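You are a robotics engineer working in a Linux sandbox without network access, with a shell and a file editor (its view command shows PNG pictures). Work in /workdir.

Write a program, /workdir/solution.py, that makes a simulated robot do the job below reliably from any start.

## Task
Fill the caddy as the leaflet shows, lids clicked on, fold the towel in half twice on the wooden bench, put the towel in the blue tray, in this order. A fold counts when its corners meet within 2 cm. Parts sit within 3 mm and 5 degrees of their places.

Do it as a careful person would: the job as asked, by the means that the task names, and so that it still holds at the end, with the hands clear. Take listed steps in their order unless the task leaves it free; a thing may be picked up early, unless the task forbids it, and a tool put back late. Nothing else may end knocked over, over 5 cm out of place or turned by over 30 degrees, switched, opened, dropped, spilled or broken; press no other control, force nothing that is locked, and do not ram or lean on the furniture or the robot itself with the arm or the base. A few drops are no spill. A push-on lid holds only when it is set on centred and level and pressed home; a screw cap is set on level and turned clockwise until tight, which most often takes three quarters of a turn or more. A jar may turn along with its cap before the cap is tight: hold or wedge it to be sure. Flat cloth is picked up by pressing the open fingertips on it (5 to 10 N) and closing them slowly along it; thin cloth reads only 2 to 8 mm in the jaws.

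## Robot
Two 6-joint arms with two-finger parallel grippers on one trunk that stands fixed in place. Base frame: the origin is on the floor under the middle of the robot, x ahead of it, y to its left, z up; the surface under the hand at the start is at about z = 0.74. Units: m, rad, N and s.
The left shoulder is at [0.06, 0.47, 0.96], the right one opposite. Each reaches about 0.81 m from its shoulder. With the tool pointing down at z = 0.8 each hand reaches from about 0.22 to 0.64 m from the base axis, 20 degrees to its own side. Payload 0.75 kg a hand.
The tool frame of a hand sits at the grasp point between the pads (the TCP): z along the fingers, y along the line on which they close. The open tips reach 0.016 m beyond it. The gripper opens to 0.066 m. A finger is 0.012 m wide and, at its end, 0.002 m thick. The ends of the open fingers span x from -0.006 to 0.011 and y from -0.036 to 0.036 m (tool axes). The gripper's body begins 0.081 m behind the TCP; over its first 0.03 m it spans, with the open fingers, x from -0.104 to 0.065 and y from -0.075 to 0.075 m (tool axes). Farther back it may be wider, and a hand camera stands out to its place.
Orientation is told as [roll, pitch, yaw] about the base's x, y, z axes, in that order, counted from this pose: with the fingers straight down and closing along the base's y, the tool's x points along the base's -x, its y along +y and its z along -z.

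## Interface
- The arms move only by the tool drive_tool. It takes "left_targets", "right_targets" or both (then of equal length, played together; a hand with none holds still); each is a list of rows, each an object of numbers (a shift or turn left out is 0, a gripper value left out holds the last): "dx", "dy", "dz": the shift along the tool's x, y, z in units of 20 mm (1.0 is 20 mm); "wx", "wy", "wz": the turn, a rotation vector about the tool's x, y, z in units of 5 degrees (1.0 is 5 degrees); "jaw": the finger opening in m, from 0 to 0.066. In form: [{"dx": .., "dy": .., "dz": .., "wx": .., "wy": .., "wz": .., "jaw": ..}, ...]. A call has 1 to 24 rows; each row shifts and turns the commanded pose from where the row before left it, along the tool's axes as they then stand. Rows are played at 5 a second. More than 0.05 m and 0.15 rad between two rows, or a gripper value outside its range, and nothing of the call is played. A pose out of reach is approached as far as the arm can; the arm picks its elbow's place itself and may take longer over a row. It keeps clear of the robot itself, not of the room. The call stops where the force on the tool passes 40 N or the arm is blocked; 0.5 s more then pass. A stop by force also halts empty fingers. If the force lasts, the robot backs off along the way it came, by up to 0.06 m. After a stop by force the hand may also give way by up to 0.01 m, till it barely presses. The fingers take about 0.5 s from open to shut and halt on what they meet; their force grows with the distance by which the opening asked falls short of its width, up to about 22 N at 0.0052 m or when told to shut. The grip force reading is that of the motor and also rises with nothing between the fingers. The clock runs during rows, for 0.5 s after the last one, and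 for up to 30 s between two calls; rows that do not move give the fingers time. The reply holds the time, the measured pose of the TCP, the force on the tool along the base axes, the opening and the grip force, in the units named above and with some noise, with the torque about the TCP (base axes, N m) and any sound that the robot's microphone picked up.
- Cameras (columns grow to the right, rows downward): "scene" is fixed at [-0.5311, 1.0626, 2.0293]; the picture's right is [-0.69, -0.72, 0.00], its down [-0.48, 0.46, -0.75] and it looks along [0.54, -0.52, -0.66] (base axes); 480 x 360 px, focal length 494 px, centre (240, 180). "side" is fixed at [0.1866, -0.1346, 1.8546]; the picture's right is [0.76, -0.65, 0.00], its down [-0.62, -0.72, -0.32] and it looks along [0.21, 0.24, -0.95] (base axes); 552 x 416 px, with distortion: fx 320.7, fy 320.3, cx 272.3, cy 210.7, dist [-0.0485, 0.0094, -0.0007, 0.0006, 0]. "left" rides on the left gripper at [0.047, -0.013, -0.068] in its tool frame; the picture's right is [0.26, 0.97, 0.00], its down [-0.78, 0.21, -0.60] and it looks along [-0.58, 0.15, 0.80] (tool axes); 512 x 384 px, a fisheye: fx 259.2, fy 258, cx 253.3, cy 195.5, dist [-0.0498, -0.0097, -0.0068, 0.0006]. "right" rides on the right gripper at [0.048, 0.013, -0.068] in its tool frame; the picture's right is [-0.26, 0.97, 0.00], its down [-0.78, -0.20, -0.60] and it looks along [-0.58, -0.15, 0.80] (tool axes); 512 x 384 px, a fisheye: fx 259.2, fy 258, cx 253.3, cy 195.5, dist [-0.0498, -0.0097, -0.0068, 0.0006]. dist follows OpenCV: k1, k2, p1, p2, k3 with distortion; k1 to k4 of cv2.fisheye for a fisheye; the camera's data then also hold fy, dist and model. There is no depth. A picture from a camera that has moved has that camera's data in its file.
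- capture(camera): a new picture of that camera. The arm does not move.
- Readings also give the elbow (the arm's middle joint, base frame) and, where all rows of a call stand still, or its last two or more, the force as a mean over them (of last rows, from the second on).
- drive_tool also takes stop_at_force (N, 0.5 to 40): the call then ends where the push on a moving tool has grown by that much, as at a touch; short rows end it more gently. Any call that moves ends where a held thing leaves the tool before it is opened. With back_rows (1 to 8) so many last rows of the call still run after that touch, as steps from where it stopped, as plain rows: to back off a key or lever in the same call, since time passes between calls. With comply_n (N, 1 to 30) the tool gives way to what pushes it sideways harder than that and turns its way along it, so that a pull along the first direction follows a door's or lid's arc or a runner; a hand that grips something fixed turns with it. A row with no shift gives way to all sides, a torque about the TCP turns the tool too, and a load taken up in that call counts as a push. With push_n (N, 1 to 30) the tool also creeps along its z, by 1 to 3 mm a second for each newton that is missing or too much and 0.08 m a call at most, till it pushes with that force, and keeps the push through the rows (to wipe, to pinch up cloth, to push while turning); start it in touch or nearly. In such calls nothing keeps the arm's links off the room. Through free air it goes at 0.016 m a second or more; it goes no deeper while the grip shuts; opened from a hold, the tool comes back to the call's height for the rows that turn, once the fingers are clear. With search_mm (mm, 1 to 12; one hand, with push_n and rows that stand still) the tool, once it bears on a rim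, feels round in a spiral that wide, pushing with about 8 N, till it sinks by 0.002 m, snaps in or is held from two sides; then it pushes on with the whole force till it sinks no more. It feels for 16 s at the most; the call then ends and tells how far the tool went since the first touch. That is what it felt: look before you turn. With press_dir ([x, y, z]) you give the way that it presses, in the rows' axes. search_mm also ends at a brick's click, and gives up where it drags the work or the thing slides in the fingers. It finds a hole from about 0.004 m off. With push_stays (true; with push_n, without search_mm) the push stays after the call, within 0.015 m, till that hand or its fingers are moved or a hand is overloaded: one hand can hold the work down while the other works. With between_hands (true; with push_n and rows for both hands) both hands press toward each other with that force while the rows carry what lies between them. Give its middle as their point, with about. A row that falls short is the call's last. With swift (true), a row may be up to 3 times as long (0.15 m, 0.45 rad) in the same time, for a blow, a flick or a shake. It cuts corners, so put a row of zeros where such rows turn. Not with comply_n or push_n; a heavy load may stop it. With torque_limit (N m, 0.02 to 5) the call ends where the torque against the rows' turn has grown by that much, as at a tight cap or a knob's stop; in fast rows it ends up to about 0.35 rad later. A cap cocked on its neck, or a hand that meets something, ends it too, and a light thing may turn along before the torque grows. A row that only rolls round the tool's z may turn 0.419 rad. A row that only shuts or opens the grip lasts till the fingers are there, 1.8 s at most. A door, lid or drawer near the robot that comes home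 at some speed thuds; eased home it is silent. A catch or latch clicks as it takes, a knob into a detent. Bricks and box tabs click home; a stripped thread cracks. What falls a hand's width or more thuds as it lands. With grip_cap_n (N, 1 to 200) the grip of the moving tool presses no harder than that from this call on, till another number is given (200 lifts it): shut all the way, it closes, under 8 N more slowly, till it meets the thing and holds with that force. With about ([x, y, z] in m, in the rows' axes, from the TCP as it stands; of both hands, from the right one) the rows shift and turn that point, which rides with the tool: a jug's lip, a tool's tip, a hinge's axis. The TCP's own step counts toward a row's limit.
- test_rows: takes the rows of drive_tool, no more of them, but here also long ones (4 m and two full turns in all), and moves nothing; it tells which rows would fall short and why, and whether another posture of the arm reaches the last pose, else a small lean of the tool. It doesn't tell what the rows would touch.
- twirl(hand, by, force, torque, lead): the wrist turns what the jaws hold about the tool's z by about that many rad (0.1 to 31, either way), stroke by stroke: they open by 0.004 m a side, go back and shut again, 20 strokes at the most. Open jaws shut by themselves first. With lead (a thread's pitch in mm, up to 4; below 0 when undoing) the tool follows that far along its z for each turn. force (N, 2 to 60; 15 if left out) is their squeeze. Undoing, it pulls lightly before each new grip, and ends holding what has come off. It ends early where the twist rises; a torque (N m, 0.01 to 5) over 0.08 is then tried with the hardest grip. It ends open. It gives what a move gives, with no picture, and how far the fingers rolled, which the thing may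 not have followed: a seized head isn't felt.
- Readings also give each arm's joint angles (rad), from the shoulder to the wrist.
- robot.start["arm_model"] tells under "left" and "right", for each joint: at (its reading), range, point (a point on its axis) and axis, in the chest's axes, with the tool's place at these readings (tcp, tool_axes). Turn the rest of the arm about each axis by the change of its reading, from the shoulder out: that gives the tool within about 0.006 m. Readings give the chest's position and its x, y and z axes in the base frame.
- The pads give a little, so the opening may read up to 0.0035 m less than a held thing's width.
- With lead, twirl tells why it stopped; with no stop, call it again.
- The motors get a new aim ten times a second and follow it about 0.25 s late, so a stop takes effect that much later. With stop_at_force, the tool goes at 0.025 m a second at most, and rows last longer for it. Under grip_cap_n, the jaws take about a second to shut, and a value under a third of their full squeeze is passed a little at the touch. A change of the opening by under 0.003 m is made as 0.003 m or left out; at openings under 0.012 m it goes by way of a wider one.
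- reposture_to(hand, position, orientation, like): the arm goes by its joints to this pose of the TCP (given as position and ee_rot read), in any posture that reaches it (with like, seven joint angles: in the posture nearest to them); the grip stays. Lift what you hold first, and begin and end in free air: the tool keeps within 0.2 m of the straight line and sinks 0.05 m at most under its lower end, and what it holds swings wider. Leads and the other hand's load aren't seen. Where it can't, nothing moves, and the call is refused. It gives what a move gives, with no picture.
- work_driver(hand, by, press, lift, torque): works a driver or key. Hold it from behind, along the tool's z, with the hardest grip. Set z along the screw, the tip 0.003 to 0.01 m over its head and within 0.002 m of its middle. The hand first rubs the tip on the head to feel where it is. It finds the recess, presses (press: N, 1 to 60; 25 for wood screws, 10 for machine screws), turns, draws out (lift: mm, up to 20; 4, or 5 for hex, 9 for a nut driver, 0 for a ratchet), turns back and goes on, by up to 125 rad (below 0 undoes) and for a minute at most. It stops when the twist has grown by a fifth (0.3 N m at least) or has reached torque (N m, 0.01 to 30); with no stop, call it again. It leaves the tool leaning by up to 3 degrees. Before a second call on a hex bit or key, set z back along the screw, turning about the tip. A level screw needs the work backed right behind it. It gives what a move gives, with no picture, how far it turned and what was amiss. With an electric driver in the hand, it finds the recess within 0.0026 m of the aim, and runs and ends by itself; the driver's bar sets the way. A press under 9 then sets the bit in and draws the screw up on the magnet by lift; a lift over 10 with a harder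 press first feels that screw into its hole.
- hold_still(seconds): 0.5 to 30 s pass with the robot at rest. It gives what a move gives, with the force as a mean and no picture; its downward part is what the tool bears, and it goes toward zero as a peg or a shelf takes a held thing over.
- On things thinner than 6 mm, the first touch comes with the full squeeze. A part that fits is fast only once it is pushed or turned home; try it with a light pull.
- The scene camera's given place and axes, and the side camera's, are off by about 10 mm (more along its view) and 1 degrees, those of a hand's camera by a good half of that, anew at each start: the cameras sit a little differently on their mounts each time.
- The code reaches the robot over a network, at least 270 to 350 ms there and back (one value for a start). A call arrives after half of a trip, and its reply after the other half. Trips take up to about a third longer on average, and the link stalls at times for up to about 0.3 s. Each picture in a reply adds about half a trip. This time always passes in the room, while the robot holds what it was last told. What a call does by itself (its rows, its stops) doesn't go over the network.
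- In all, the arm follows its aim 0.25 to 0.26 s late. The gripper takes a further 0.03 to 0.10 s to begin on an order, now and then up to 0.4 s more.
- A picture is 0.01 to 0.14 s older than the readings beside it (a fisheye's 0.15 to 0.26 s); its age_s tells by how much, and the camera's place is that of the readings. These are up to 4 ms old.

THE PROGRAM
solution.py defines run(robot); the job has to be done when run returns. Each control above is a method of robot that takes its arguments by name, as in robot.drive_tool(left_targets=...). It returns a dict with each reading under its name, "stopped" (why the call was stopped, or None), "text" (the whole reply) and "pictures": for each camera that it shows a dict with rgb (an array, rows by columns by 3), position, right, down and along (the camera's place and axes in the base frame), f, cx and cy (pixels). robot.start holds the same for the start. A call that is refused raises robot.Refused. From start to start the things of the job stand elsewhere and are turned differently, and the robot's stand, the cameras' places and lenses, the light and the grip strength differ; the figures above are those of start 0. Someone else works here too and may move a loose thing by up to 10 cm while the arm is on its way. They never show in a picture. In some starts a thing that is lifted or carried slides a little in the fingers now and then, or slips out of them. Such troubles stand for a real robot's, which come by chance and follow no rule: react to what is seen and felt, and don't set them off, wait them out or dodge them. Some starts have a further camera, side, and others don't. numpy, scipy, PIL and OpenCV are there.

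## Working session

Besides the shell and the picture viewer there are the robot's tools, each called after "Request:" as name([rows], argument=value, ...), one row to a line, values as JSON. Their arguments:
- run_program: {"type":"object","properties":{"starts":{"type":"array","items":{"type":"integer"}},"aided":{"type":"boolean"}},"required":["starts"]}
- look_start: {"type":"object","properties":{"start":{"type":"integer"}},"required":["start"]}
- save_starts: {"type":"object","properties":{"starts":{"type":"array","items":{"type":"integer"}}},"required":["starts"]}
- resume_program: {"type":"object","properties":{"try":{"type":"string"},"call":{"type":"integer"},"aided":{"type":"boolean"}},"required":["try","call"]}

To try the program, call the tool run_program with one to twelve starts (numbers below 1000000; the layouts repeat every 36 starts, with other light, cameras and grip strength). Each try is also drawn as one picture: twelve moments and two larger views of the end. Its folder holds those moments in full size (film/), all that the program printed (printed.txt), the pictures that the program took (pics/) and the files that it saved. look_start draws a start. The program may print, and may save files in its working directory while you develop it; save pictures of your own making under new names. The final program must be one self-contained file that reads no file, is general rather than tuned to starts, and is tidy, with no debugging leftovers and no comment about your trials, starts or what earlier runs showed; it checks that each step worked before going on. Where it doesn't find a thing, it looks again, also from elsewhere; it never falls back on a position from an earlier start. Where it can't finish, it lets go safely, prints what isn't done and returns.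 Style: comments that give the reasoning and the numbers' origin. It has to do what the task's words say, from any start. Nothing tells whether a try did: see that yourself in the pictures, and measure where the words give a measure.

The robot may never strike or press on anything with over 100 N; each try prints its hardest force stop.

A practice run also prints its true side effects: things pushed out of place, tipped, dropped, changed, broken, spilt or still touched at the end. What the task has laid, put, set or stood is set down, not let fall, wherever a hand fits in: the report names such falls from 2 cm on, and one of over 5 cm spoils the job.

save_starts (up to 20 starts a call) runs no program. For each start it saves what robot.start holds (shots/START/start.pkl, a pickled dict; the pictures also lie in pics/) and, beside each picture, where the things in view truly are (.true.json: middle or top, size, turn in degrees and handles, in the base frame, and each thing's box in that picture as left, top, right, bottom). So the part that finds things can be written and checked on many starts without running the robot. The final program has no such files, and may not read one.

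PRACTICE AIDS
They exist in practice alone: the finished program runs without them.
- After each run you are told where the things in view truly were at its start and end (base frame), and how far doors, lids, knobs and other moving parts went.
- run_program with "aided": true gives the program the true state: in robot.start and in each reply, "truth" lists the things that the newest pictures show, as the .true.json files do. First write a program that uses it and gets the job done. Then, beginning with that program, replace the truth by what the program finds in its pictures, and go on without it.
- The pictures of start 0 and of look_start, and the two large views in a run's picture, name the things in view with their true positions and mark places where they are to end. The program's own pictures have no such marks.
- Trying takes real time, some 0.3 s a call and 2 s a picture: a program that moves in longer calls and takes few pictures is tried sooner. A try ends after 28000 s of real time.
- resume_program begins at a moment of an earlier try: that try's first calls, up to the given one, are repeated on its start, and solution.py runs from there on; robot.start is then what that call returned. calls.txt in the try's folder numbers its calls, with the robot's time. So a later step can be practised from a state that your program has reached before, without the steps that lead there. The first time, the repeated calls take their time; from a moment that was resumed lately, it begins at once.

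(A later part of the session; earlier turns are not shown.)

```bash
cd /workdir; cut -c1-700 runs/004_start0/printed.txt | head -70; cat runs/004_start0/calls.txt | cut -c1-200; ls -la . runs/004_start0
```

```text
/workdir/runs/004_start0 ['.link', 'solution.py', 'printed.txt', 'pics'] ['Refused', 'start']
[{'name': 'topping caddy', 'centre': [0.378, 0.372, 0.755], 'size': [0.132, 0.132, 0.03], 'yaw': -93.0, 'tilt': 0, 'foot_top_z': [0.74, 0.77]}, {'name': 'syrup bottle', 'centre': [0.579, 0.334, 0.799], 'size': [0.04, 0.04, 0.118], 'yaw': -173.0, 'tilt': 0, 'foot_top_z': [0.74, 0.858]}, {'name': 'oil bottle', 'centre': [0.547, 0.628, 0.799], 'size': [0.04, 0.04, 0.118], 'yaw': -78.0, 'tilt': 0, 'foot_top_z': [0.74, 0.858]}, {'name': 'sugar shaker', 'centre': [0.42, 0.554, 0.772], 'size': [0.04, 0.04, 0.064], 'yaw': -99.0, 'tilt': 0, 'foot_top_z': [0.74, 0.804]}, {'name': 'cocoa shaker', 'centre': [0.645, 0.557, 0.772], 'size': [0.04, 0.04, 0.064], 'yaw': 7.0, 'tilt': 0, 'foot_top_z': [0.74, 0
1.1300654411315918 t: 1.1
left_position: [0.3226, 0.4089, 1.0242]
left_ee_rot: [0.004, 0.026, -0.004]
left_contact_force: [0.2, 0.1, -3.3]
left_ft_torque: [0.03, -0.06, 0.05]
left_opening: 0.0661
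left_gripper_force: 0.1
left_joint angles: [0.227, -0.269, 0.0, 1.977, 0.002, 1.461, 0.223]
left_elbow: [0.0382, 0.475, 1.2649]
right_position: [0.2853, 0.0233, 0.9916]
right_ee_rot: [-0.021, 0.012, 0.008]
right_contact_force: [0.1, -1.4, -0.4]
right_ft_torque: [0.05, -0.01, 0.0]
right_opening: 0.0661
right_gripper_force: 0.2
right_joint angles: [1.141, 0.778, 0.0, 0.592, 0.002, 1.796, 1.133]
right_elbow: [0.165, -0.2398, 1.132]
left joints allow a turn about the tool's z of: [3.142, -2.793]
chest position: [0.0002, 0.0001, 0.9598]
chest axes: [[1.0, 0.0, 0.0], [0.0, 1.0, 0.0], [0.0, 0.0, 1.0]] ['stopped', 'text', 't', 'left_position', 'left_ee_rot', 'left_contact_force', 'left_ft_torque', 'left_opening', 'left_gripper_force', 'left_joint angles', 'left_elbow', 'right_position', 'right_ee_rot', 'right_contact_force', 'right_ft_torque', 'right_opening', 'right_gripper_force', 'right_joint angles', 'right_elbow', "left joints allow a turn about the tool's z of", 'chest position', 'chest axes', 'truth', 'pictures'] []
0.8693318367004395 2.4 [0.3223, 0.4088, 1.0248] [0.004, 0.026, -0.004] [0.3, -0.5, -3.5] [0.227, -0.269, 0.0, 1.976, 0.002, 1.463, 0.223]
1.007298469543457 3.6 [0.3225, 0.4088, 1.0251] [0.004, 0.026, -0.004] [0.6, -0.3, -4.6] [0.227, -0.269, 0.0, 1.974, 0.002, 1.463, 0.223]
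0.8828475475311279 4.9 [0.3225, 0.4088, 1.0255] [0.004, 0.024, -0.003] [0.8, -0.8, -3.8] [0.227, -0.271, 0.0, 1.974, 0.002, 1.463, 0.223]
1.6376328468322754 5.9 [0.3225, 0.4088, 1.0258] [0.004, 0.024, -0.003] [2.8, -0.7, -2.0] [0.227, -0.271, 0.0, 1.974, 0.002, 1.463, 0.223]
2.914097785949707 7.0 [0.3222, 0.4089, 1.0273] [0.002, 0.021, -0.004] [3.0, -1.2, -1.4] [0.227, -0.276, 0.0, 1.974, 0.002, 1.464, 0.223]
3.9271209239959717 8.0 [0.3217, 0.409, 1.0285] [0.002, 0.016, -0.003] [5.1, -0.6, 0.3] [0.227, -0.281, 0.0, 1.974, 0.002, 1.464, 0.223]
4.970181226730347 9.1 [0.3214, 0.4091, 1.0289] [0.002, 0.014, -0.003] [5.5, -0.8, 1.1] [0.227, -0.283, 0.0, 1.974, 0.002, 1.466, 0.223]
5.8263022899627686 10.2 [0.3213, 0.4091, 1.0291] [0.002, 0.014, -0.003] [3.5, -0.7, 1.2] [0.227, -0.284, 0.0, 1.974, 0.002, 1.466, 0.223]
6.843925952911377 11.2 [0.3212, 0.4091, 1.0291] [0.002, 0.014, -0.003] [-0.7, -0.3, -1.0] [0.227, -0.284, 0.0, 1.974, 0.002, 1.466, 0.223]
8.257592678070068 12.3 [0.3213, 0.4091, 1.0292] [0.002, 0.014, -0.003] [-4.1, 0.5, -1.0] [0.227, -0.284, 0.0, 1.974, 0.002, 1.466, 0.223]
9.310092210769653 13.4 [0.3214, 0.4091, 1.0293] [0.002, 0.014, -0.003] [-3.3, -0.1, -1.5] [0.227, -0.284, 0.0, 1.974, 0.002, 1.466, 0.223]
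1.8814451694488525 taken ['stopped', 'text', 'taken', 'truth', 'pictures']
[{'name': 'topping caddy', 'centre': [0.378, 0.372, 0.755], 'size': [0.132, 0.132, 0.03], 'yaw': -93.0, 'tilt': 0, 'foot_top_z': [0.74, 0.77]}, {'name': 'syrup bottle', 'centre': [0.579, 0.334, 0.799], 'size': [0.04, 0.04, 0.118], 'yaw': -173.0, 'tilt': 0, 'foot_top_z': [0.74, 0.858]}, {'name': 'oil bottle', 'centre': [0.547, 0.628, 0.799], 'size': [0.04, 0.04, 0.118], 'yaw': -78.0, 'tilt': 0, 'foot_top_z': [0.74, 0.858]}, {'name': 'sugar shaker', 'centre': [0.42, 0.554, 0.772], 'size': [0.04, 0.04, 0.064], 'yaw': -99.0, 'tilt': 0, 'foot_top_z': [0.74, 0.804]}, {'name': 'cocoa shaker', 'centre': [0.645, 0.557, 0.772], 'size': [0.04, 0.04, 0.064], 'yaw': 7.0, 'tilt': 0, 'foot_top_z': [0.74, 0
left hand would fall short: row 1 (row 1: joint 2 at its end (1 is at the shoulder); short by 0.127 m and 0.0 rad; no clear posture reaches the last pose from here) ['stopped', 'text', 'left hand would fall short', 'truth', 'pictures']
t: 16.0
left_position: [0.3217, 0.4091, 1.0295]
left_ee_rot: [0.0, 0.012, -0.003]
left_contact_force: [-3.7, 0.5, -1.5]
left_mean force: [-3.89, 0.51, -1.82]
left_ft_torque: [-0.01, -0.04, 0.02]
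left_opening: 0.0661
left_gripper_force: 0.0
left_joint angles: [0.227, -0.283, 0.0, 1.972, 0.002, 1.466, 0.223]
left_elbow: [0.0338, 0.476, 1.265]
right_position: [0.2853, 0.0233, 0.9917]
right_ee_rot: [-0.021, 0.012, 0.006]
right_contact_force: [0.0, -1.0, 0.9]
right_mean force: [-0.21, -0.6, -0.22]
right_ft_torque: [0.04, -0.04, 0.0]
right_opening: 0.0661
right_gripper_force: 0.1
right_joint angles: [1.141, 0.78, 0.0, 0.59, 0.002, 1.796, 1.133]
right_elbow: [0.165, -0.2398, 1.132]
chest position: [0.0002, 0.0001, 0.9598]
chest axes: [[1.0, 0.0, 0.0], [0.0, 1.0, 0.0], [0.0, 0.0, 1.0]] ['stopped', 'text', 't', 'left_position', 'left_ee_rot', 'left_contact_force', 'left_mean force', 'left_ft_torque', 'left_opening', 'left_gripper_force', 'left_joint angles', 'left_elbow', 'right_position', 'right_ee_rot', 'right_contact_force', 'right_mean force', 'right_ft_torque', 'right_opening', 'right_gripper_force', 'right_joint angles', 'right_elbow', 'chest position', 'chest axes', 'truth', 'pictures']
1 1.1 s drive_tool
2 2.4 s drive_tool
3 3.6 s drive_tool
4 4.9 s drive_tool
5 5.9 s drive_tool
6 7.0 s drive_tool
7 8.0 s drive_tool
8 9.1 s drive_tool
9 10.2 s drive_tool
10 11.2 s drive_tool
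11 12.3 s drive_tool
12 13.4 s drive_tool
13 13.7 s capture
14 14.2 s test_rows
15 16.0 s hold_still
.:
total 36
drwxr-xr-x  7 agent agent 4096 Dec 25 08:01 .
drwxr-xr-x 22 root  root  4096 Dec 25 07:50 ..
drwxr-xr-x  2 agent agent 4096 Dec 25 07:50 pics
drwxr-xr-x  4 agent agent 4096 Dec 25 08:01 runs
drwxr-xr-x 38 agent agent 4096 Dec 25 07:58 shots
-rw-r--r--  1 agent agent 1055 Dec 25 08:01 solution.py
drwxr-xr-x  3 agent agent 4096 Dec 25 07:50 start0
-rw-r--r--  1 agent agent  785 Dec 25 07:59 tab.py
drwxr-xr-x  2 agent agent 4096 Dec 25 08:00 view

runs/004_start0:
total 1072
drwxr-xr-x 4 agent agent    4096 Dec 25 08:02 .
drwxr-xr-x 4 agent agent    4096 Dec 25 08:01 ..
-rw-r--r-- 1 agent agent     294 Jan  1  1970 calls.txt
drwxr-xr-x 2 agent agent    4096 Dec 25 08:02 film
-rw-r--r-- 1 agent agent 1061495 Jan  1  1970 film.png
drwxr-xr-x 2 agent agent    4096 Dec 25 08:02 pics
-rw-r--r-- 1 agent agent    8154 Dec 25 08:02 printed.txt
-rw-r--r-- 1 agent agent    1055 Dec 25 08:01 solution.py
```

View /workdir/runs/004_start0/film.png

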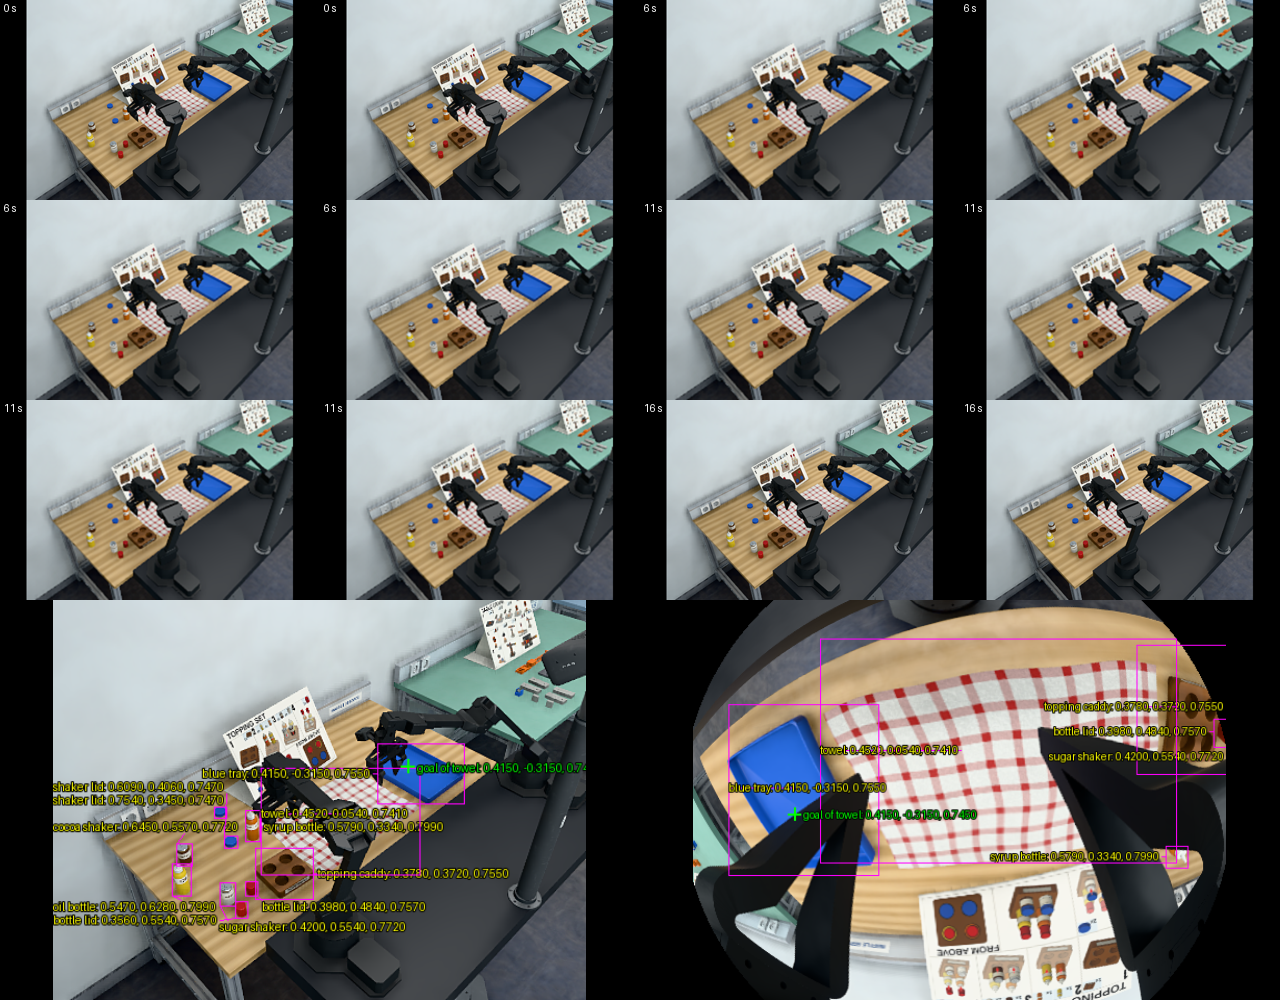

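```bash
mkdir -p /workdir/dev; cd /workdir/dev; cat > lib0.py <<'E'
import numpy as np, pickle, time, math
from scipy.spatial.transform import Rotation as Rot
np.set_printoptions(precision=4, suppress=True, linewidth=200)
R0=np.diag([-1.,1,-1])
def rot_of(e): return Rot.from_euler('xyz',e).as_matrix()@R0
def rv(v): return Rot.from_rotvec(v).as_matrix()
def logR(R): return Rot.from_matrix(R).as_rotvec()
def Rz(a): return rv([0,0,a])
SH={'left':np.array([0.06,0.47,0.96]),'right':np.array([0.06,-0.47,0.96])}
def tool_R(yaw=0,tilt=0,heading=None):
    # tool down, turned by yaw; then leaned by tilt so that fingers point along heading
    if heading is None: heading=yaw
    ax=Rz(heading)@np.array([0,-1.,0])
    return rv(ax*tilt)@Rz(yaw)@R0
def heading(h,p): 
    d=np.asarray(p)-SH[h]; return math.atan2(d[1],d[0])
class Bot:
    def __init__(s,robot):
        s.r=robot; s.last=robot.start; s.log=[]; s.pics=[]
        s.cmd={}; s.jaw={}
        for h in SH: s.sync(h); s.jaw[h]=min(0.066,s.last[h+'_opening'])
    def pose(s,h): return np.array(s.last[h+'_position']),rot_of(s.last[h+'_ee_rot'])
    def sync(s,h): s.cmd[h]=s.pose(h)
    def call(s,name,**kw):
        r=getattr(s.r,name)(**kw)
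        if 'left_position' in r: s.last=r
        s.log.append(dict(name=name,kw=kw,cmd=dict(s.cmd),reply={k:v for k,v in r.items() if k!='pictures'}))
        return r
    def rows(s,h,poses):
        p,R=s.cmd[h]; out=[]
        for w in poses:
            d=R.T@(w[0]-p)/0.02; a=logR(R.T@w[1])/math.radians(5)
            row=dict(zip(('dx','dy','dz','wx','wy','wz'),map(float,(*d,*a))))
            if len(w)>2 and w[2] is not None: row['jaw']=float(w[2]); s.jaw[h]=w[2]
            out.append(row); p,R=w[0],w[1]
        s.cmd[h]=(p,R); return out
    def play(s,paths,**kw):
        n=max(len(v) for v in paths.values())
        paths={h:list(v)+[v[-1]]*(n-len(v)) for h,v in paths.items()}
        for i in range(0,n,24):
            a={h+'_targets':s.rows(h,v[i:i+24]) for h,v in paths.items()}
            r=s.call('drive_tool',**a,**kw)
            if r['stopped']: print('STOPPED',r['stopped']); break
        return r
    def line(s,h,way,step=0.04,turn=0.13,jaw=None,start=None,n=None):
        p,R=start or s.cmd[h]; out=[]
        for p1,R1 in way:
            p1=np.array(p1,float); R1=R if R1 is None else R1
            w=logR(R.T@R1); m=n or max(1,math.ceil(np.linalg.norm(p1-p)/step),math.ceil(np.linalg.norm(w)/turn))
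            out+=[(p+(p1-p)*k/m,R@rv(w*k/m),jaw) for k in range(1,m+1)]
            p,R=p1,R1
        return out
    def go(s,h,p,R=None,step=0.04,jaw=None,still=1,**kw):
        L=s.line(h,[(p,R)],step,jaw=jaw)
        return s.play({h:L+[L[-1]]*still},**kw)
    def look(s,cam,tag=''):
        r=s.call('capture',camera=cam); p=dict(r['pictures'][cam]); p.update(cam=cam,tag=tag,truth=r.get('truth'),reading={k:v for k,v in s.last.items() if k not in('pictures','truth','text')},call=len(s.log))
        s.pics.append(p); return p
    def show(s,h,tag=''):
        p,R=s.pose(h); c=s.cmd[h]; r=s.last
        snd=[l for l in r['text'].split('\n') if 'sound' in l or 'heard' in l]
        print(f"[{len(s.log)}] t={r['t']} {tag} {h} p={p} e={(p-c[0])*1000} eR={np.degrees(logR(R@c[1].T)).round(1)} F={r[h+'_contact_force']} jaw={r[h+'_opening']} g={r[h+'_gripper_force']} {r['stopped'] or ''} {snd or ''}")
    def save(s): pickle.dump(dict(start=s.r.start,log=s.log,pics=s.pics),open('log.pkl','wb'))
def things(r,name): return [t for t in r['truth'] if t['name']==name]
E
cd ..; cat > solution.py <<'E'
import sys; sys.path.insert(0,'/workdir/dev')
from lib0 import *
def run(robot):
    b=Bot(robot); D=math.radians; t0=time.time()
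    cad=np.array(things(robot.start,'topping caddy')[0]['centre'])
    try:
        P=[((0.33,0.42,1.08),0,0),((0.42,0.42,1.05),0,-15),((0.5,0.42,1.0),0,-10),((0.3,0.38,0.98),0,0),((0.3,0.38,0.98),50,0),((0.3,0.38,0.98),-50,0),
           ((0.42,0.3,0.98),80,0),((0.52,0.38,0.98),150,0),((0.45,0.5,0.98),0,0),((0.45,0.52,0.98),-90,0),((0.6,0.45,0.98),-90,0),((0.6,0.45,0.98),0,10),((0.4,0.45,0.96),0,20),((0.33,0.42,1.08),0,0),
           ((cad[0]-0.03,cad[1],0.92),0,0),((cad[0]-0.03,cad[1],0.90),40,0),((cad[0]-0.05,cad[1]-0.02,0.90),0,0),((0.3,0.38,0.98),0,0)]
        for p,yaw,tilt in P:
            b.go('left',p,tool_R(D(yaw),D(tilt),heading('left',p)),still=2); b.show('left'); b.look('left')
        b.go('left',b.cmd['left'][0],jaw=0.04,still=3); b.look('left')
        b.go('left',b.cmd['left'][0],jaw=0.0,still=3); b.look('left')
    finally: b.save(); print(time.time()-t0)
E
```

```text
(no output)
```

Request:
run_program(starts=[0,1,2,3], aided=true)

```text
start 0: the program ran to its end; ended at 66 s after 40 calls; force stops 0; side effects: none; picture: runs/005_start0/film.png
truly, at the start (base frame, m): topping caddy middle [0.378, 0.372, 0.755], turned -93.0 degrees; syrup bottle middle [0.579, 0.334, 0.799], turned -173.0 degrees; oil bottle middle [0.547, 0.628, 0.799], turned -78.0 degrees; sugar shaker middle [0.42, 0.554, 0.772], turned -99.0 degrees; cocoa shaker middle [0.645, 0.557, 0.772], turned 7.0 degrees; bottle lid middle [0.398, 0.484, 0.757], turned -155.0 degrees; bottle lid middle [0.356, 0.554, 0.757], turned 43.0 degrees; shaker lid middle [0.754, 0.345, 0.747], turned -170.0 degrees; shaker lid middle [0.609, 0.406, 0.747], turned -11.0 degrees; towel middle [0.452, 0.054, 0.741], its own corners [[0.286, -0.179, 0.741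], [0.604, -0.183, 0.741], [0.611, 0.279, 0.741], [0.294, 0.282, 0.743]], 100% lying open; wooden bench top [0.56, 0.05, 0.74], turned -90.0 degrees; blue tray top [0.415, -0.315, 0.745], turned -90.0 degrees; blue tray middle [0.415, -0.315, 0.755], turned -90.0 degrees
truly, at the end (base frame, m): topping caddy middle [0.378, 0.372, 0.755], turned -93.0 degrees; syrup bottle middle [0.579, 0.334, 0.799], turned -173.0 degrees; oil bottle middle [0.547, 0.628, 0.799], turned -78.0 degrees; sugar shaker middle [0.42, 0.554, 0.772], turned -99.0 degrees; cocoa shaker middle [0.645, 0.557, 0.772], turned 7.0 degrees; bottle lid middle [0.398, 0.484, 0.757], turned -155.0 degrees; bottle lid middle [0.356, 0.554, 0.757], turned 43.0 degrees; shaker lid middle [0.754, 0.345, 0.747], turned -170.0 degrees; shaker lid middle [0.609, 0.406, 0.747], turned -11.0 degrees; towel middle [0.452, 0.054, 0.741], its own corners [[0.286, -0.179, 0.741], [0.604, -0.183, 0.741], [0.611, 0.279, 0.741], [0.294, 0.282, 0.743]], 100% lying open; wooden bench top [0.56, 0.05, 0.74], turned -90.0 degrees; blue tray top [0.415, -0.315, 0.745], turned -90.0 degrees; blue tray middle [0.415, -0.315, 0.755], turned -90.0 degrees
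[1] t=1.7  left p=[0.329  0.4204 1.0759] e=[-1.   0.4 -4.1] eR=[-0.   1.   0.2] F=[-0.2, -0.1, -3.3] jaw=0.0661 g=0.0  
[3] t=4.1  left p=[0.4201 0.4204 1.0496] e=[ 0.1  0.4 -0.4] eR=[0.1 0.3 0.1] F=[-8.0, 0.4, -4.5] jaw=0.0661 g=0.0  
[5] t=6.5  left p=[0.4991 0.4176 0.9989] e=[-0.9 -2.4 -1.1] eR=[0.1 0.7 0. ] F=[-11.3, 1.3, -2.6] jaw=0.0661 g=0.2  
[7] t=9.5  left p=[0.3031 0.3798 0.9804] e=[ 3.1 -0.2  0.4] eR=[-0.   0.3  0.1] F=[6.1, -1.0, 1.1] jaw=0.0661 g=0.0  
[9] t=12.7  left p=[0.3019 0.3802 0.9797] e=[ 1.9  0.2 -0.3] eR=[ 0.1 -0.1  0. ] F=[5.3, -1.1, 1.0] jaw=0.0661 g=0.0  
[11] t=17.2  left p=[0.3003 0.3793 0.9797] e=[ 0.3 -0.7 -0.3] eR=[-0.1 -0.1  0.2] F=[1.8, -2.0, 0.4] jaw=0.0661 g=0.0  
[13] t=22.7  left p=[0.4187 0.303  0.9794] e=[-1.3  3.  -0.6] eR=[ 0.3  0.3 -0. ] F=[-5.2, 3.4, -1.0] jaw=0.0661 g=0.0  
[15] t=26.5  left p=[0.5176 0.3791 0.9795] e=[-2.4 -0.9 -0.5] eR=[ 0.2  0.7 -0.6] F=[-10.3, 2.0, -2.3] jaw=0.0661 g=0.0  
[17] t=32.5  left p=[0.4517 0.498  0.9749] e=[ 1.7 -2.  -5.1] eR=[-0.3  0.8  0. ] F=[6.1, 0.3, -0.2] jaw=0.0661 g=0.1  
[19] t=36.8  left p=[0.4486 0.5182 0.9759] e=[-1.4 -1.8 -4.1] eR=[-0.5  0.9  0.2] F=[-1.8, 0.0, -1.2] jaw=0.0661 g=0.1  
[21] t=39.6  left p=[0.6017 0.4522 0.9781] e=[ 1.7  2.2 -1.9] eR=[-0.2  0.6  0.2] F=[-14.8, 0.8, -3.4] jaw=0.0661 g=0.1  
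[23] t=44.0  left p=[0.602  0.4531 0.968 ] e=[  2.    3.1 -12. ] eR=[-0.   1.4 -0. ] F=[15.2, -0.2, 2.5] jaw=0.0661 g=0.2  
[25] t=47.0  left p=[0.4014 0.4501 0.9586] e=[ 1.4  0.1 -1.4] eR=[-0.2  0.8  0.2] F=[6.2, 1.4, 0.9] jaw=0.0661 g=0.0  
[27] t=49.5  left p=[0.3301 0.4234 1.0752] e=[ 0.1  3.4 -4.8] eR=[0.2 0.8 0.1] F=[-0.4, 0.5, -5.3] jaw=0.0661 g=0.0  
[29] t=52.3  left p=[0.351  0.3724 0.924 ] e=[3.  0.4 4. ] eR=[-0.2 -0.6  0.2] F=[1.2, 0.8, 3.5] jaw=0.0661 g=0.2  
[31] t=55.3  left p=[0.3509 0.3722 0.9045] e=[2.9 0.2 4.5] eR=[-0.2 -0.7 -0.2] F=[1.2, -0.2, 3.2] jaw=0.0661 g=0.0  
[33] t=58.2  left p=[0.3317 0.3525 0.9001] e=[3.7 0.5 0.1] eR=[0.2 0.  1. ] F=[7.3, -2.1, -1.2] jaw=0.0661 g=0.1  
[35] t=60.6  left p=[0.2978 0.3785 0.9755] e=[-2.2 -1.5 -4.5] eR=[0.5 0.7 0.1] F=[-0.5, -1.0, -4.8] jaw=0.0661 g=0.1  
76.99007296562195

start 1: the program ran to its end; ended at 64 s after 40 calls; force stops 0; side effects: none; picture: runs/005_start1/film.png
truly, at the start (base frame, m): topping caddy middle [0.336, 0.405, 0.755], turned -89.0 degrees; syrup bottle middle [0.757, 0.385, 0.799], turned -43.0 degrees; oil bottle middle [0.587, 0.401, 0.799], turned 126.0 degrees; sugar shaker middle [0.555, 0.505, 0.772], turned 92.0 degrees; cocoa shaker middle [0.484, 0.4, 0.772], turned -149.0 degrees; bottle lid middle [0.525, 0.315, 0.757], turned 18.0 degrees; bottle lid middle [0.649, 0.578, 0.757], turned 133.0 degrees; shaker lid middle [0.278, 0.556, 0.747], turned -27.0 degrees; shaker lid middle [0.446, 0.489, 0.747], turned 150.0 degrees; towel middle [0.452, 0.054, 0.741], its own corners [[0.286, -0.179, 0.741], [0.604, -0.183, 0.741], [0.611, 0.279, 0.741], [0.294, 0.282, 0.743]], 100% lying open; wooden bench top [0.56, 0.05, 0.74], turned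 -90.0 degrees; blue tray top [0.415, -0.315, 0.745], turned -90.0 degrees; blue tray middle [0.415, -0.315, 0.755], turned -90.0 degrees
truly, at the end (base frame, m): topping caddy middle [0.336, 0.405, 0.755], turned -89.0 degrees; syrup bottle middle [0.757, 0.385, 0.799], turned -43.0 degrees; oil bottle middle [0.587, 0.401, 0.799], turned 126.0 degrees; sugar shaker middle [0.555, 0.505, 0.772], turned 92.0 degrees; cocoa shaker middle [0.484, 0.4, 0.772], turned -149.0 degrees; bottle lid middle [0.525, 0.315, 0.757], turned 18.0 degrees; bottle lid middle [0.649, 0.578, 0.757], turned 133.0 degrees; shaker lid middle [0.278, 0.556, 0.747], turned -27.0 degrees; shaker lid middle [0.446, 0.489, 0.747], turned 150.0 degrees; towel middle [0.452, 0.054, 0.741], its own corners [[0.286, -0.179, 0.741], [0.604, -0.183, 0.741], [0.611, 0.279, 0.741], [0.294, 0.282, 0.743]], 100% lying open; wooden bench top [0.56, 0.05, 0.74], turned -90.0 degrees; blue tray top [0.415, -0.315, 0.745], turned -90.0 degrees; blue tray middle [0.415, -0.315, 0.755], turned -90.0 degrees
[1] t=1.7  left p=[0.329  0.4225 1.0757] e=[-1.   2.5 -4.3] eR=[0.1 0.7 0.1] F=[-0.7, 0.8, -3.4] jaw=0.066 g=0.1  
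[3] t=4.0  left p=[0.4174 0.4183 1.0482] e=[-2.6 -1.7 -1.8] eR=[ 0.2 -0.1 -0.2] F=[-7.6, 0.9, -3.2] jaw=0.066 g=0.0  
[5] t=6.3  left p=[0.4976 0.417  0.9992] e=[-2.4 -3.  -0.8] eR=[ 0.1  0.5 -0. ] F=[-9.7, 0.5, -2.6] jaw=0.066 g=0.1  
[7] t=9.2  left p=[0.3024 0.3828 0.9787] e=[ 2.4  2.8 -1.3] eR=[ 0. -0. -0.] F=[5.8, -0.5, 0.6] jaw=0.066 g=0.0  
[9] t=12.2  left p=[0.3009 0.3808 0.9788] e=[ 0.9  0.8 -1.2] eR=[0.2 0.  0. ] F=[3.8, 0.0, 0.0] jaw=0.066 g=0.1  
[11] t=16.7  left p=[0.3007 0.3809 0.9787] e=[ 0.7  0.9 -1.3] eR=[ 0.2 -0.   0.8] F=[2.3, -1.1, -0.6] jaw=0.066 g=0.0  
[13] t=22.0  left p=[0.4187 0.303  0.9791] e=[-1.3  3.  -0.9] eR=[ 0.3 -0.  -0.1] F=[-6.9, 3.7, -2.6] jaw=0.066 g=0.2  
[15] t=25.6  left p=[0.5179 0.3787 0.9787] e=[-2.1 -1.3 -1.3] eR=[ 0.1  0.1 -0.6] F=[-9.6, 2.7, -2.6] jaw=0.066 g=0.0  
[17] t=31.5  left p=[0.452  0.4971 0.9756] e=[ 2.  -2.9 -4.4] eR=[-0.3  0.7  0.2] F=[7.9, -0.7, 0.1] jaw=0.066 g=0.1  
[19] t=35.9  left p=[0.4496 0.5176 0.9765] e=[-0.4 -2.4 -3.5] eR=[-0.3  0.3  0.2] F=[2.8, -0.8, 0.3] jaw=0.066 g=0.0  
[21] t=38.6  left p=[0.5998 0.4517 0.9789] e=[-0.2  1.7 -1.1] eR=[-0.2  0.5  0.1] F=[-15.5, 1.6, -4.0] jaw=0.066 g=0.1  
[23] t=42.8  left p=[0.6025 0.4532 0.9695] e=[  2.5   3.2 -10.5] eR=[-0.3  1.1  0.1] F=[14.0, 0.7, 2.0] jaw=0.066 g=0.0  
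[25] t=45.7  left p=[0.4011 0.4524 0.9579] e=[ 1.1  2.4 -2.1] eR=[0.  0.4 0.2] F=[7.2, 0.2, 0.5] jaw=0.066 g=0.0  
[27] t=48.2  left p=[0.3272 0.4229 1.0761] e=[-2.8  2.9 -3.9] eR=[0.2 0.5 0.2] F=[-1.6, 2.8, -3.7] jaw=0.066 g=0.0  
[29] t=50.8  left p=[0.3082 0.4056 0.9232] e=[2.2 0.6 3.2] eR=[-0.1 -0.7  0.3] F=[1.9, 1.6, 2.1] jaw=0.066 g=0.1  
[31] t=53.7  left p=[0.3088 0.4054 0.9033] e=[2.8 0.4 3.3] eR=[-0.1 -0.8 -0.4] F=[-0.2, 1.1, 3.3] jaw=0.066 g=0.1  
[33] t=56.6  left p=[0.2889 0.3861 0.9004] e=[2.9 1.1 0.4] eR=[ 0.  -0.4  0.9] F=[5.9, -1.7, 0.0] jaw=0.066 g=0.2  
[35] t=58.8  left p=[0.2985 0.3824 0.9756] e=[-1.5  2.4 -4.4] eR=[0.3 0.3 0.8] F=[0.3, 0.4, -3.7] jaw=0.066 g=0.0  
76.0324878692627

start 2: the program ran to its end; ended at 67 s after 40 calls; force stops 0; side effects: none; picture: runs/005_start2/film.png
truly, at the start (base frame, m): topping caddy middle [0.423, 0.366, 0.755], turned -88.0 degrees; syrup bottle middle [0.606, 0.498, 0.799], turned -50.0 degrees; oil bottle middle [0.54, 0.392, 0.799], turned 175.0 degrees; sugar shaker middle [0.693, 0.428, 0.772], turned 12.0 degrees; cocoa shaker middle [0.63, 0.382, 0.772], turned 100.0 degrees; bottle lid middle [0.324, 0.53, 0.757], turned -134.0 degrees; bottle lid middle [0.424, 0.567, 0.757], turned 80.0 degrees; shaker lid middle [0.526, 0.541, 0.747], turned 5.0 degrees; shaker lid middle [0.57, 0.312, 0.747], turned -76.0 degrees; towel middle [0.452, 0.054, 0.741], its own corners [[0.286, -0.179, 0.741], [0.604, -0.183, 0.741], [0.611, 0.279, 0.741], [0.294, 0.282, 0.743]], 100% lying open; wooden bench top [0.56, 0.05, 0.74], turned -90.0 degrees; blue tray top [0.415, -0.315, 0.745], turned -90.0 degrees; blue tray middle [0.415, -0.315, 0.755], turned -90.0 degrees
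truly, at the end (base frame, m): topping caddy middle [0.423, 0.366, 0.755], turned -88.0 degrees; syrup bottle middle [0.606, 0.498, 0.799], turned -50.0 degrees; oil bottle middle [0.54, 0.392, 0.799], turned 175.0 degrees; sugar shaker middle [0.693, 0.428, 0.772], turned 12.0 degrees; cocoa shaker middle [0.63, 0.382, 0.772], turned 100.0 degrees; bottle lid middle [0.324, 0.53, 0.757], turned -134.0 degrees; bottle lid middle [0.424, 0.567, 0.757], turned 80.0 degrees; shaker lid middle [0.526, 0.541, 0.747], turned 5.0 degrees; shaker lid middle [0.57, 0.312, 0.747], turned -76.0 degrees; towel middle [0.452, 0.054, 0.741], its own corners [[0.286, -0.179, 0.741], [0.604, -0.183, 0.741], [0.611, 0.279, 0.741], [0.294, 0.282, 0.743]], 100% lying open; wooden bench top [0.56, 0.05, 0.74], turned -90.0 degrees; blue tray top [0.415, -0.315, 0.745], turned -90.0 degrees; blue tray middle [0.415, -0.315, 0.755], turned -90.0 degrees
[1] t=1.6  left p=[0.3304 0.4189 1.0798] e=[ 0.4 -1.1 -0.2] eR=[ 0.1 -0.  -0.1] F=[6.6, -2.2, 4.5] jaw=0.066 g=0.0  
[3] t=4.1  left p=[0.4183 0.4178 1.0492] e=[-1.7 -2.2 -0.8] eR=[-0.1  0.  -0. ] F=[-9.3, 0.6, -3.3] jaw=0.066 g=0.0  
[5] t=6.5  left p=[0.4966 0.4185 0.9991] e=[-3.4 -1.5 -0.9] eR=[-0.1  0.5 -0.2] F=[-11.7, 0.7, -3.2] jaw=0.066 g=0.1  
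[7] t=9.6  left p=[0.3028 0.3806 0.9797] e=[ 2.8  0.6 -0.3] eR=[ 0.1 -0.1  0. ] F=[6.0, -0.2, 2.5] jaw=0.066 g=0.1  
[9] t=12.8  left p=[0.3016 0.3798 0.9808] e=[ 1.6 -0.2  0.8] eR=[ 0.1 -0.2 -0.1] F=[-0.1, 0.3, 0.4] jaw=0.066 g=0.1  
[11] t=17.6  left p=[0.3003 0.3809 0.9798] e=[ 0.3  0.9 -0.2] eR=[ 0.3 -0.1  0.3] F=[0.2, 0.2, -1.4] jaw=0.066 g=0.1  
[13] t=22.9  left p=[0.4191 0.304  0.979 ] e=[-0.9  4.  -1. ] eR=[ 0.4 -0.1  0.1] F=[-7.6, 5.0, -2.3] jaw=0.066 g=0.0  
[15] t=26.8  left p=[0.5172 0.3785 0.9802] e=[-2.8 -1.5  0.2] eR=[ 0.1  0.4 -0.6] F=[-10.9, 1.7, -2.3] jaw=0.066 g=0.1  
[17] t=32.9  left p=[0.4513 0.4976 0.9769] e=[ 1.3 -2.4 -3.1] eR=[-0.3  0.4  0. ] F=[9.8, 0.2, 1.2] jaw=0.066 g=0.1  
[19] t=37.4  left p=[0.4482 0.5173 0.9771] e=[-1.8 -2.7 -2.9] eR=[-0.5  0.7 -0. ] F=[-4.9, -2.0, -2.7] jaw=0.066 g=0.0  
[21] t=40.2  left p=[0.5968 0.4508 0.9782] e=[-3.2  0.8 -1.8] eR=[-0.3  0.6  0. ] F=[-17.0, 1.2, -4.1] jaw=0.066 g=0.1  
[23] t=44.6  left p=[0.6019 0.4531 0.9696] e=[  1.9   3.1 -10.4] eR=[-0.3  1.   0.1] F=[15.7, 0.2, 1.7] jaw=0.066 g=0.1  
[25] t=47.7  left p=[0.3997 0.4505 0.9593] e=[-0.3  0.5 -0.7] eR=[-0.3  0.4  0.5] F=[7.6, 1.1, 1.5] jaw=0.066 g=0.2  
[27] t=50.4  left p=[0.3288 0.4216 1.0771] e=[-1.2  1.6 -2.9] eR=[-0.   0.3 -0. ] F=[-2.6, 1.6, -3.1] jaw=0.066 g=0.0  
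[29] t=53.3  left p=[0.3948 0.3666 0.9245] e=[1.8 0.6 4.5] eR=[-0.1 -0.7  0.1] F=[1.4, 0.1, 3.3] jaw=0.066 g=0.1  
[31] t=56.3  left p=[0.3954 0.3663 0.9046] e=[2.4 0.3 4.6] eR=[-0.1 -0.8 -0.3] F=[1.6, 0.0, 3.5] jaw=0.066 g=0.1  
[33] t=59.4  left p=[0.3762 0.3475 0.8994] e=[ 3.2  1.5 -0.6] eR=[0.2 0.3 0.5] F=[8.3, -2.9, -0.6] jaw=0.066 g=0.0  
[35] t=61.8  left p=[0.304  0.3799 0.9813] e=[ 4.  -0.1  1.3] eR=[-0.  -0.3 -0.1] F=[6.4, -2.9, 0.6] jaw=0.066 g=0.1  
76.59594440460205

start 3: the program ran to its end; ended at 67 s after 40 calls; force stops 0; side effects: none; picture: runs/005_start3/film.png
truly, at the start (base frame, m): topping caddy middle [0.272, 0.323, 0.755], turned -91.0 degrees; syrup bottle middle [0.478, 0.332, 0.799], turned 111.0 degrees; oil bottle middle [0.569, 0.428, 0.799], turned 66.0 degrees; sugar shaker middle [0.389, 0.399, 0.772], turned 84.0 degrees; cocoa shaker middle [0.486, 0.532, 0.772], turned -131.0 degrees; bottle lid middle [0.453, 0.456, 0.757], turned 95.0 degrees; bottle lid middle [0.381, 0.471, 0.757], turned 12.0 degrees; shaker lid middle [0.383, 0.283, 0.747], turned -26.0 degrees; shaker lid middle [0.645, 0.349, 0.747], turned -134.0 degrees; towel middle [0.402, 0.004, 0.741], its own corners [[0.236, -0.229, 0.741], [0.554, -0.233, 0.741], [0.561, 0.229, 0.741], [0.244, 0.232, 0.743]], 100% lying open; wooden bench top [0.51, 0.0, 0.74], turned -90.0 degrees; blue tray top [0.365, -0.365, 0.745], turned -90.0 degrees; topping set leaflet middle [0.728, 0.064, 0.873], turned -96.0 degrees; blue tray middle [0.365, -0.365, 0.755], turned -90.0 degrees
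truly, at the end (base frame, m): topping caddy middle [0.272, 0.323, 0.755], turned -91.0 degrees; syrup bottle middle [0.478, 0.332, 0.799], turned 111.0 degrees; oil bottle middle [0.569, 0.428, 0.799], turned 66.0 degrees; sugar shaker middle [0.389, 0.399, 0.772], turned 84.0 degrees; cocoa shaker middle [0.486, 0.532, 0.772], turned -131.0 degrees; bottle lid middle [0.453, 0.456, 0.757], turned 95.0 degrees; bottle lid middle [0.381, 0.471, 0.757], turned 12.0 degrees; shaker lid middle [0.383, 0.283, 0.747], turned -26.0 degrees; shaker lid middle [0.645, 0.349, 0.747], turned -134.0 degrees; towel middle [0.402, 0.004, 0.741], its own corners [[0.236, -0.229, 0.741], [0.554, -0.233, 0.741], [0.561, 0.229, 0.741], [0.244, 0.232, 0.743]], 100% lying open; wooden bench top [0.51, 0.0, 0.74], turned -90.0 degrees; blue tray top [0.365, -0.365, 0.745], turned -90.0 degrees; topping set leaflet middle [0.728, 0.064, 0.873], turned -96.0 degrees; blue tray middle [0.365, -0.365, 0.755], turned -90.0 degrees
[1] t=1.6  left p=[0.3314 0.4186 1.0804] e=[ 1.4 -1.4  0.4] eR=[-0.  -0.  -0.1] F=[6.6, -2.1, 3.1] jaw=0.066 g=0.1  
[3] t=4.0  left p=[0.4194 0.4177 1.0501] e=[-0.6 -2.3  0.1] eR=[-0.1  0.   0.2] F=[-9.6, -0.3, -4.8] jaw=0.066 g=0.0  
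[5] t=6.4  left p=[0.4983 0.4191 1.0003] e=[-1.7 -0.9  0.3] eR=[-0.1  0.2 -0.2] F=[-11.3, 1.1, -2.9] jaw=0.066 g=0.1  
[7] t=9.4  left p=[0.3021 0.3821 0.9797] e=[ 2.1  2.1 -0.3] eR=[-0.1 -0.3  0.1] F=[6.5, -2.1, 1.1] jaw=0.066 g=0.1  
[9] t=12.6  left p=[0.3011 0.3812 0.9795] e=[ 1.1  1.2 -0.5] eR=[-0.1 -0.2  0.1] F=[2.8, 0.3, 0.4] jaw=0.066 g=0.1  
[11] t=17.2  left p=[0.3012 0.3806 0.9794] e=[ 1.2  0.6 -0.6] eR=[ 0.  -0.3  0.3] F=[4.4, -2.4, 2.5] jaw=0.066 g=0.0  
[13] t=22.6  left p=[0.4201 0.3036 0.9795] e=[ 0.1  3.6 -0.5] eR=[ 0.3  0.1 -0. ] F=[-2.6, 2.2, -0.1] jaw=0.066 g=0.0  
[15] t=26.4  left p=[0.5171 0.3804 0.9803] e=[-2.9  0.4  0.3] eR=[ 0.1  0.2 -0.6] F=[-11.2, 1.7, -3.4] jaw=0.066 g=0.0  
[17] t=32.5  left p=[0.453  0.4965 0.9757] e=[ 3.  -3.5 -4.3] eR=[-0.3  0.6  0.2] F=[10.3, 0.0, 1.1] jaw=0.066 g=0.1  
[19] t=36.9  left p=[0.4501 0.5171 0.9758] e=[ 0.1 -2.9 -4.2] eR=[-0.3  0.6 -0. ] F=[4.2, 0.2, -1.8] jaw=0.066 g=0.1  
[21] t=39.8  left p=[0.5996 0.4531 0.9751] e=[-0.4  3.1 -4.9] eR=[-0.1  0.5 -0.1] F=[-18.7, 1.5, -4.3] jaw=0.066 g=0.0  
[23] t=44.2  left p=[0.6021 0.4531 0.9699] e=[  2.1   3.1 -10.1] eR=[-0.3  1.   0.1] F=[15.8, 0.9, 1.7] jaw=0.066 g=0.0  
[25] t=47.2  left p=[0.4033 0.4517 0.9556] e=[ 3.3  1.7 -4.4] eR=[-0.1  0.6  0.4] F=[8.7, 0.6, 0.7] jaw=0.066 g=0.1  
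[27] t=49.9  left p=[0.3284 0.4236 1.0736] e=[-1.6  3.6 -6.4] eR=[0.1 0.6 0.3] F=[-0.4, 1.8, -5.5] jaw=0.066 g=0.1  
[29] t=52.9  left p=[0.2465 0.324  0.9229] e=[4.5 1.  2.9] eR=[-0.3 -0.8  0.4] F=[1.7, 0.3, 3.4] jaw=0.066 g=0.1  
[31] t=55.9  left p=[0.2467 0.3224 0.9029] e=[ 4.7 -0.6  2.9] eR=[-0.1 -0.9  0.2] F=[0.7, 2.0, 3.1] jaw=0.066 g=0.1  
[33] t=59.0  left p=[0.2255 0.3036 0.9004] e=[3.5 0.6 0.4] eR=[ 0.3 -0.5  0.5] F=[2.4, -1.7, -1.2] jaw=0.066 g=0.1  
[35] t=61.7  left p=[0.2959 0.3808 0.9777] e=[-4.1  0.8 -2.3] eR=[0.4 0.4 0.1] F=[-4.2, 0.5, -3.3] jaw=0.066 g=0.0  
76.99392223358154
```

```bash
cd /workdir; ls runs; cat runs/*_start1/printed.txt; tail -qn1 runs/*/printed.txt | cut -c1-100
```

```text
003_start34
004_start0
005_start0
005_start1
005_start2
005_start3
[1] t=1.7  left p=[0.329  0.4225 1.0757] e=[-1.   2.5 -4.3] eR=[0.1 0.7 0.1] F=[-0.7, 0.8, -3.4] jaw=0.066 g=0.1  
[3] t=4.0  left p=[0.4174 0.4183 1.0482] e=[-2.6 -1.7 -1.8] eR=[ 0.2 -0.1 -0.2] F=[-7.6, 0.9, -3.2] jaw=0.066 g=0.0  
[5] t=6.3  left p=[0.4976 0.417  0.9992] e=[-2.4 -3.  -0.8] eR=[ 0.1  0.5 -0. ] F=[-9.7, 0.5, -2.6] jaw=0.066 g=0.1  
[7] t=9.2  left p=[0.3024 0.3828 0.9787] e=[ 2.4  2.8 -1.3] eR=[ 0. -0. -0.] F=[5.8, -0.5, 0.6] jaw=0.066 g=0.0  
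[9] t=12.2  left p=[0.3009 0.3808 0.9788] e=[ 0.9  0.8 -1.2] eR=[0.2 0.  0. ] F=[3.8, 0.0, 0.0] jaw=0.066 g=0.1  
[11] t=16.7  left p=[0.3007 0.3809 0.9787] e=[ 0.7  0.9 -1.3] eR=[ 0.2 -0.   0.8] F=[2.3, -1.1, -0.6] jaw=0.066 g=0.0  
[13] t=22.0  left p=[0.4187 0.303  0.9791] e=[-1.3  3.  -0.9] eR=[ 0.3 -0.  -0.1] F=[-6.9, 3.7, -2.6] jaw=0.066 g=0.2  
[15] t=25.6  left p=[0.5179 0.3787 0.9787] e=[-2.1 -1.3 -1.3] eR=[ 0.1  0.1 -0.6] F=[-9.6, 2.7, -2.6] jaw=0.066 g=0.0  
[17] t=31.5  left p=[0.452  0.4971 0.9756] e=[ 2.  -2.9 -4.4] eR=[-0.3  0.7  0.2] F=[7.9, -0.7, 0.1] jaw=0.066 g=0.1  
[19] t=35.9  left p=[0.4496 0.5176 0.9765] e=[-0.4 -2.4 -3.5] eR=[-0.3  0.3  0.2] F=[2.8, -0.8, 0.3] jaw=0.066 g=0.0  
[21] t=38.6  left p=[0.5998 0.4517 0.9789] e=[-0.2  1.7 -1.1] eR=[-0.2  0.5  0.1] F=[-15.5, 1.6, -4.0] jaw=0.066 g=0.1  
[23] t=42.8  left p=[0.6025 0.4532 0.9695] e=[  2.5   3.2 -10.5] eR=[-0.3  1.1  0.1] F=[14.0, 0.7, 2.0] jaw=0.066 g=0.0  
[25] t=45.7  left p=[0.4011 0.4524 0.9579] e=[ 1.1  2.4 -2.1] eR=[0.  0.4 0.2] F=[7.2, 0.2, 0.5] jaw=0.066 g=0.0  
[27] t=48.2  left p=[0.3272 0.4229 1.0761] e=[-2.8  2.9 -3.9] eR=[0.2 0.5 0.2] F=[-1.6, 2.8, -3.7] jaw=0.066 g=0.0  
[29] t=50.8  left p=[0.3082 0.4056 0.9232] e=[2.2 0.6 3.2] eR=[-0.1 -0.7  0.3] F=[1.9, 1.6, 2.1] jaw=0.066 g=0.1  
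[31] t=53.7  left p=[0.3088 0.4054 0.9033] e=[2.8 0.4 3.3] eR=[-0.1 -0.8 -0.4] F=[-0.2, 1.1, 3.3] jaw=0.066 g=0.1  
[33] t=56.6  left p=[0.2889 0.3861 0.9004] e=[2.9 1.1 0.4] eR=[ 0.  -0.4  0.9] F=[5.9, -1.7, 0.0] jaw=0.066 g=0.2  
[35] t=58.8  left p=[0.2985 0.3824 0.9756] e=[-1.5  2.4 -4.4] eR=[0.3 0.3 0.8] F=[0.3, 0.4, -3.7] jaw=0.066 g=0.0  
76.0324878692627
chest axes: [[1.0, 0.0, 0.0], [0.0, 1.0, 0.0], [0.0, 0.0, 1.0]] ['stopped', 'text', 't', 'left_posit
76.99007296562195
76.0324878692627
76.59594440460205
76.99392223358154
```

```bash
cd /workdir; cat > dev/sheet.py <<'E'
import sys,pickle,cv2,numpy as np
def load(run):
    import glob
    d=sorted(glob.glob(f'/workdir/runs/{run}*'))[0] if not run.startswith('/') else run
    return pickle.load(open(d+'/log.pkl','rb'))
def sheet(ims,cols=4,scale=1.0,labels=None,out='/workdir/view/s.png'):
    H=max(i.shape[0] for i in ims); W=max(i.shape[1] for i in ims); L=[]
    for k,im in enumerate(ims):
        c=np.zeros((H,W,3),np.uint8); c[:im.shape[0],:im.shape[1]]=im
        c=cv2.resize(c,None,fx=scale,fy=scale,interpolation=cv2.INTER_CUBIC if scale>1 else cv2.INTER_AREA)
        if labels: cv2.putText(c,str(labels[k]),(4,18),0,0.6,(0,255,0),2)
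        L.append(c)
    while len(L)%cols: L.append(L[0]*0)
    cv2.imwrite(out,np.vstack([np.hstack(L[i:i+cols]) for i in range(0,len(L),cols)])[:,:,::-1])
if __name__=='__main__':
    L=load(sys.argv[1]); idx=eval(sys.argv[2]) if len(sys.argv)>2 else range(len(L['pics']))
    idx=[i for i in idx if i<len(L['pics'])]
    sheet([L['pics'][i]['rgb'] for i in idx],int(sys.argv[3]) if len(sys.argv)>3 else 4,float(sys.argv[4]) if len(sys.argv)>4 else 1,[f"{i} {L['pics'][i]['tag']}" for i in idx])
E
python3 dev/sheet.py 005_start0 'range(20)' 5 0.78
```

```text
(no output)
```

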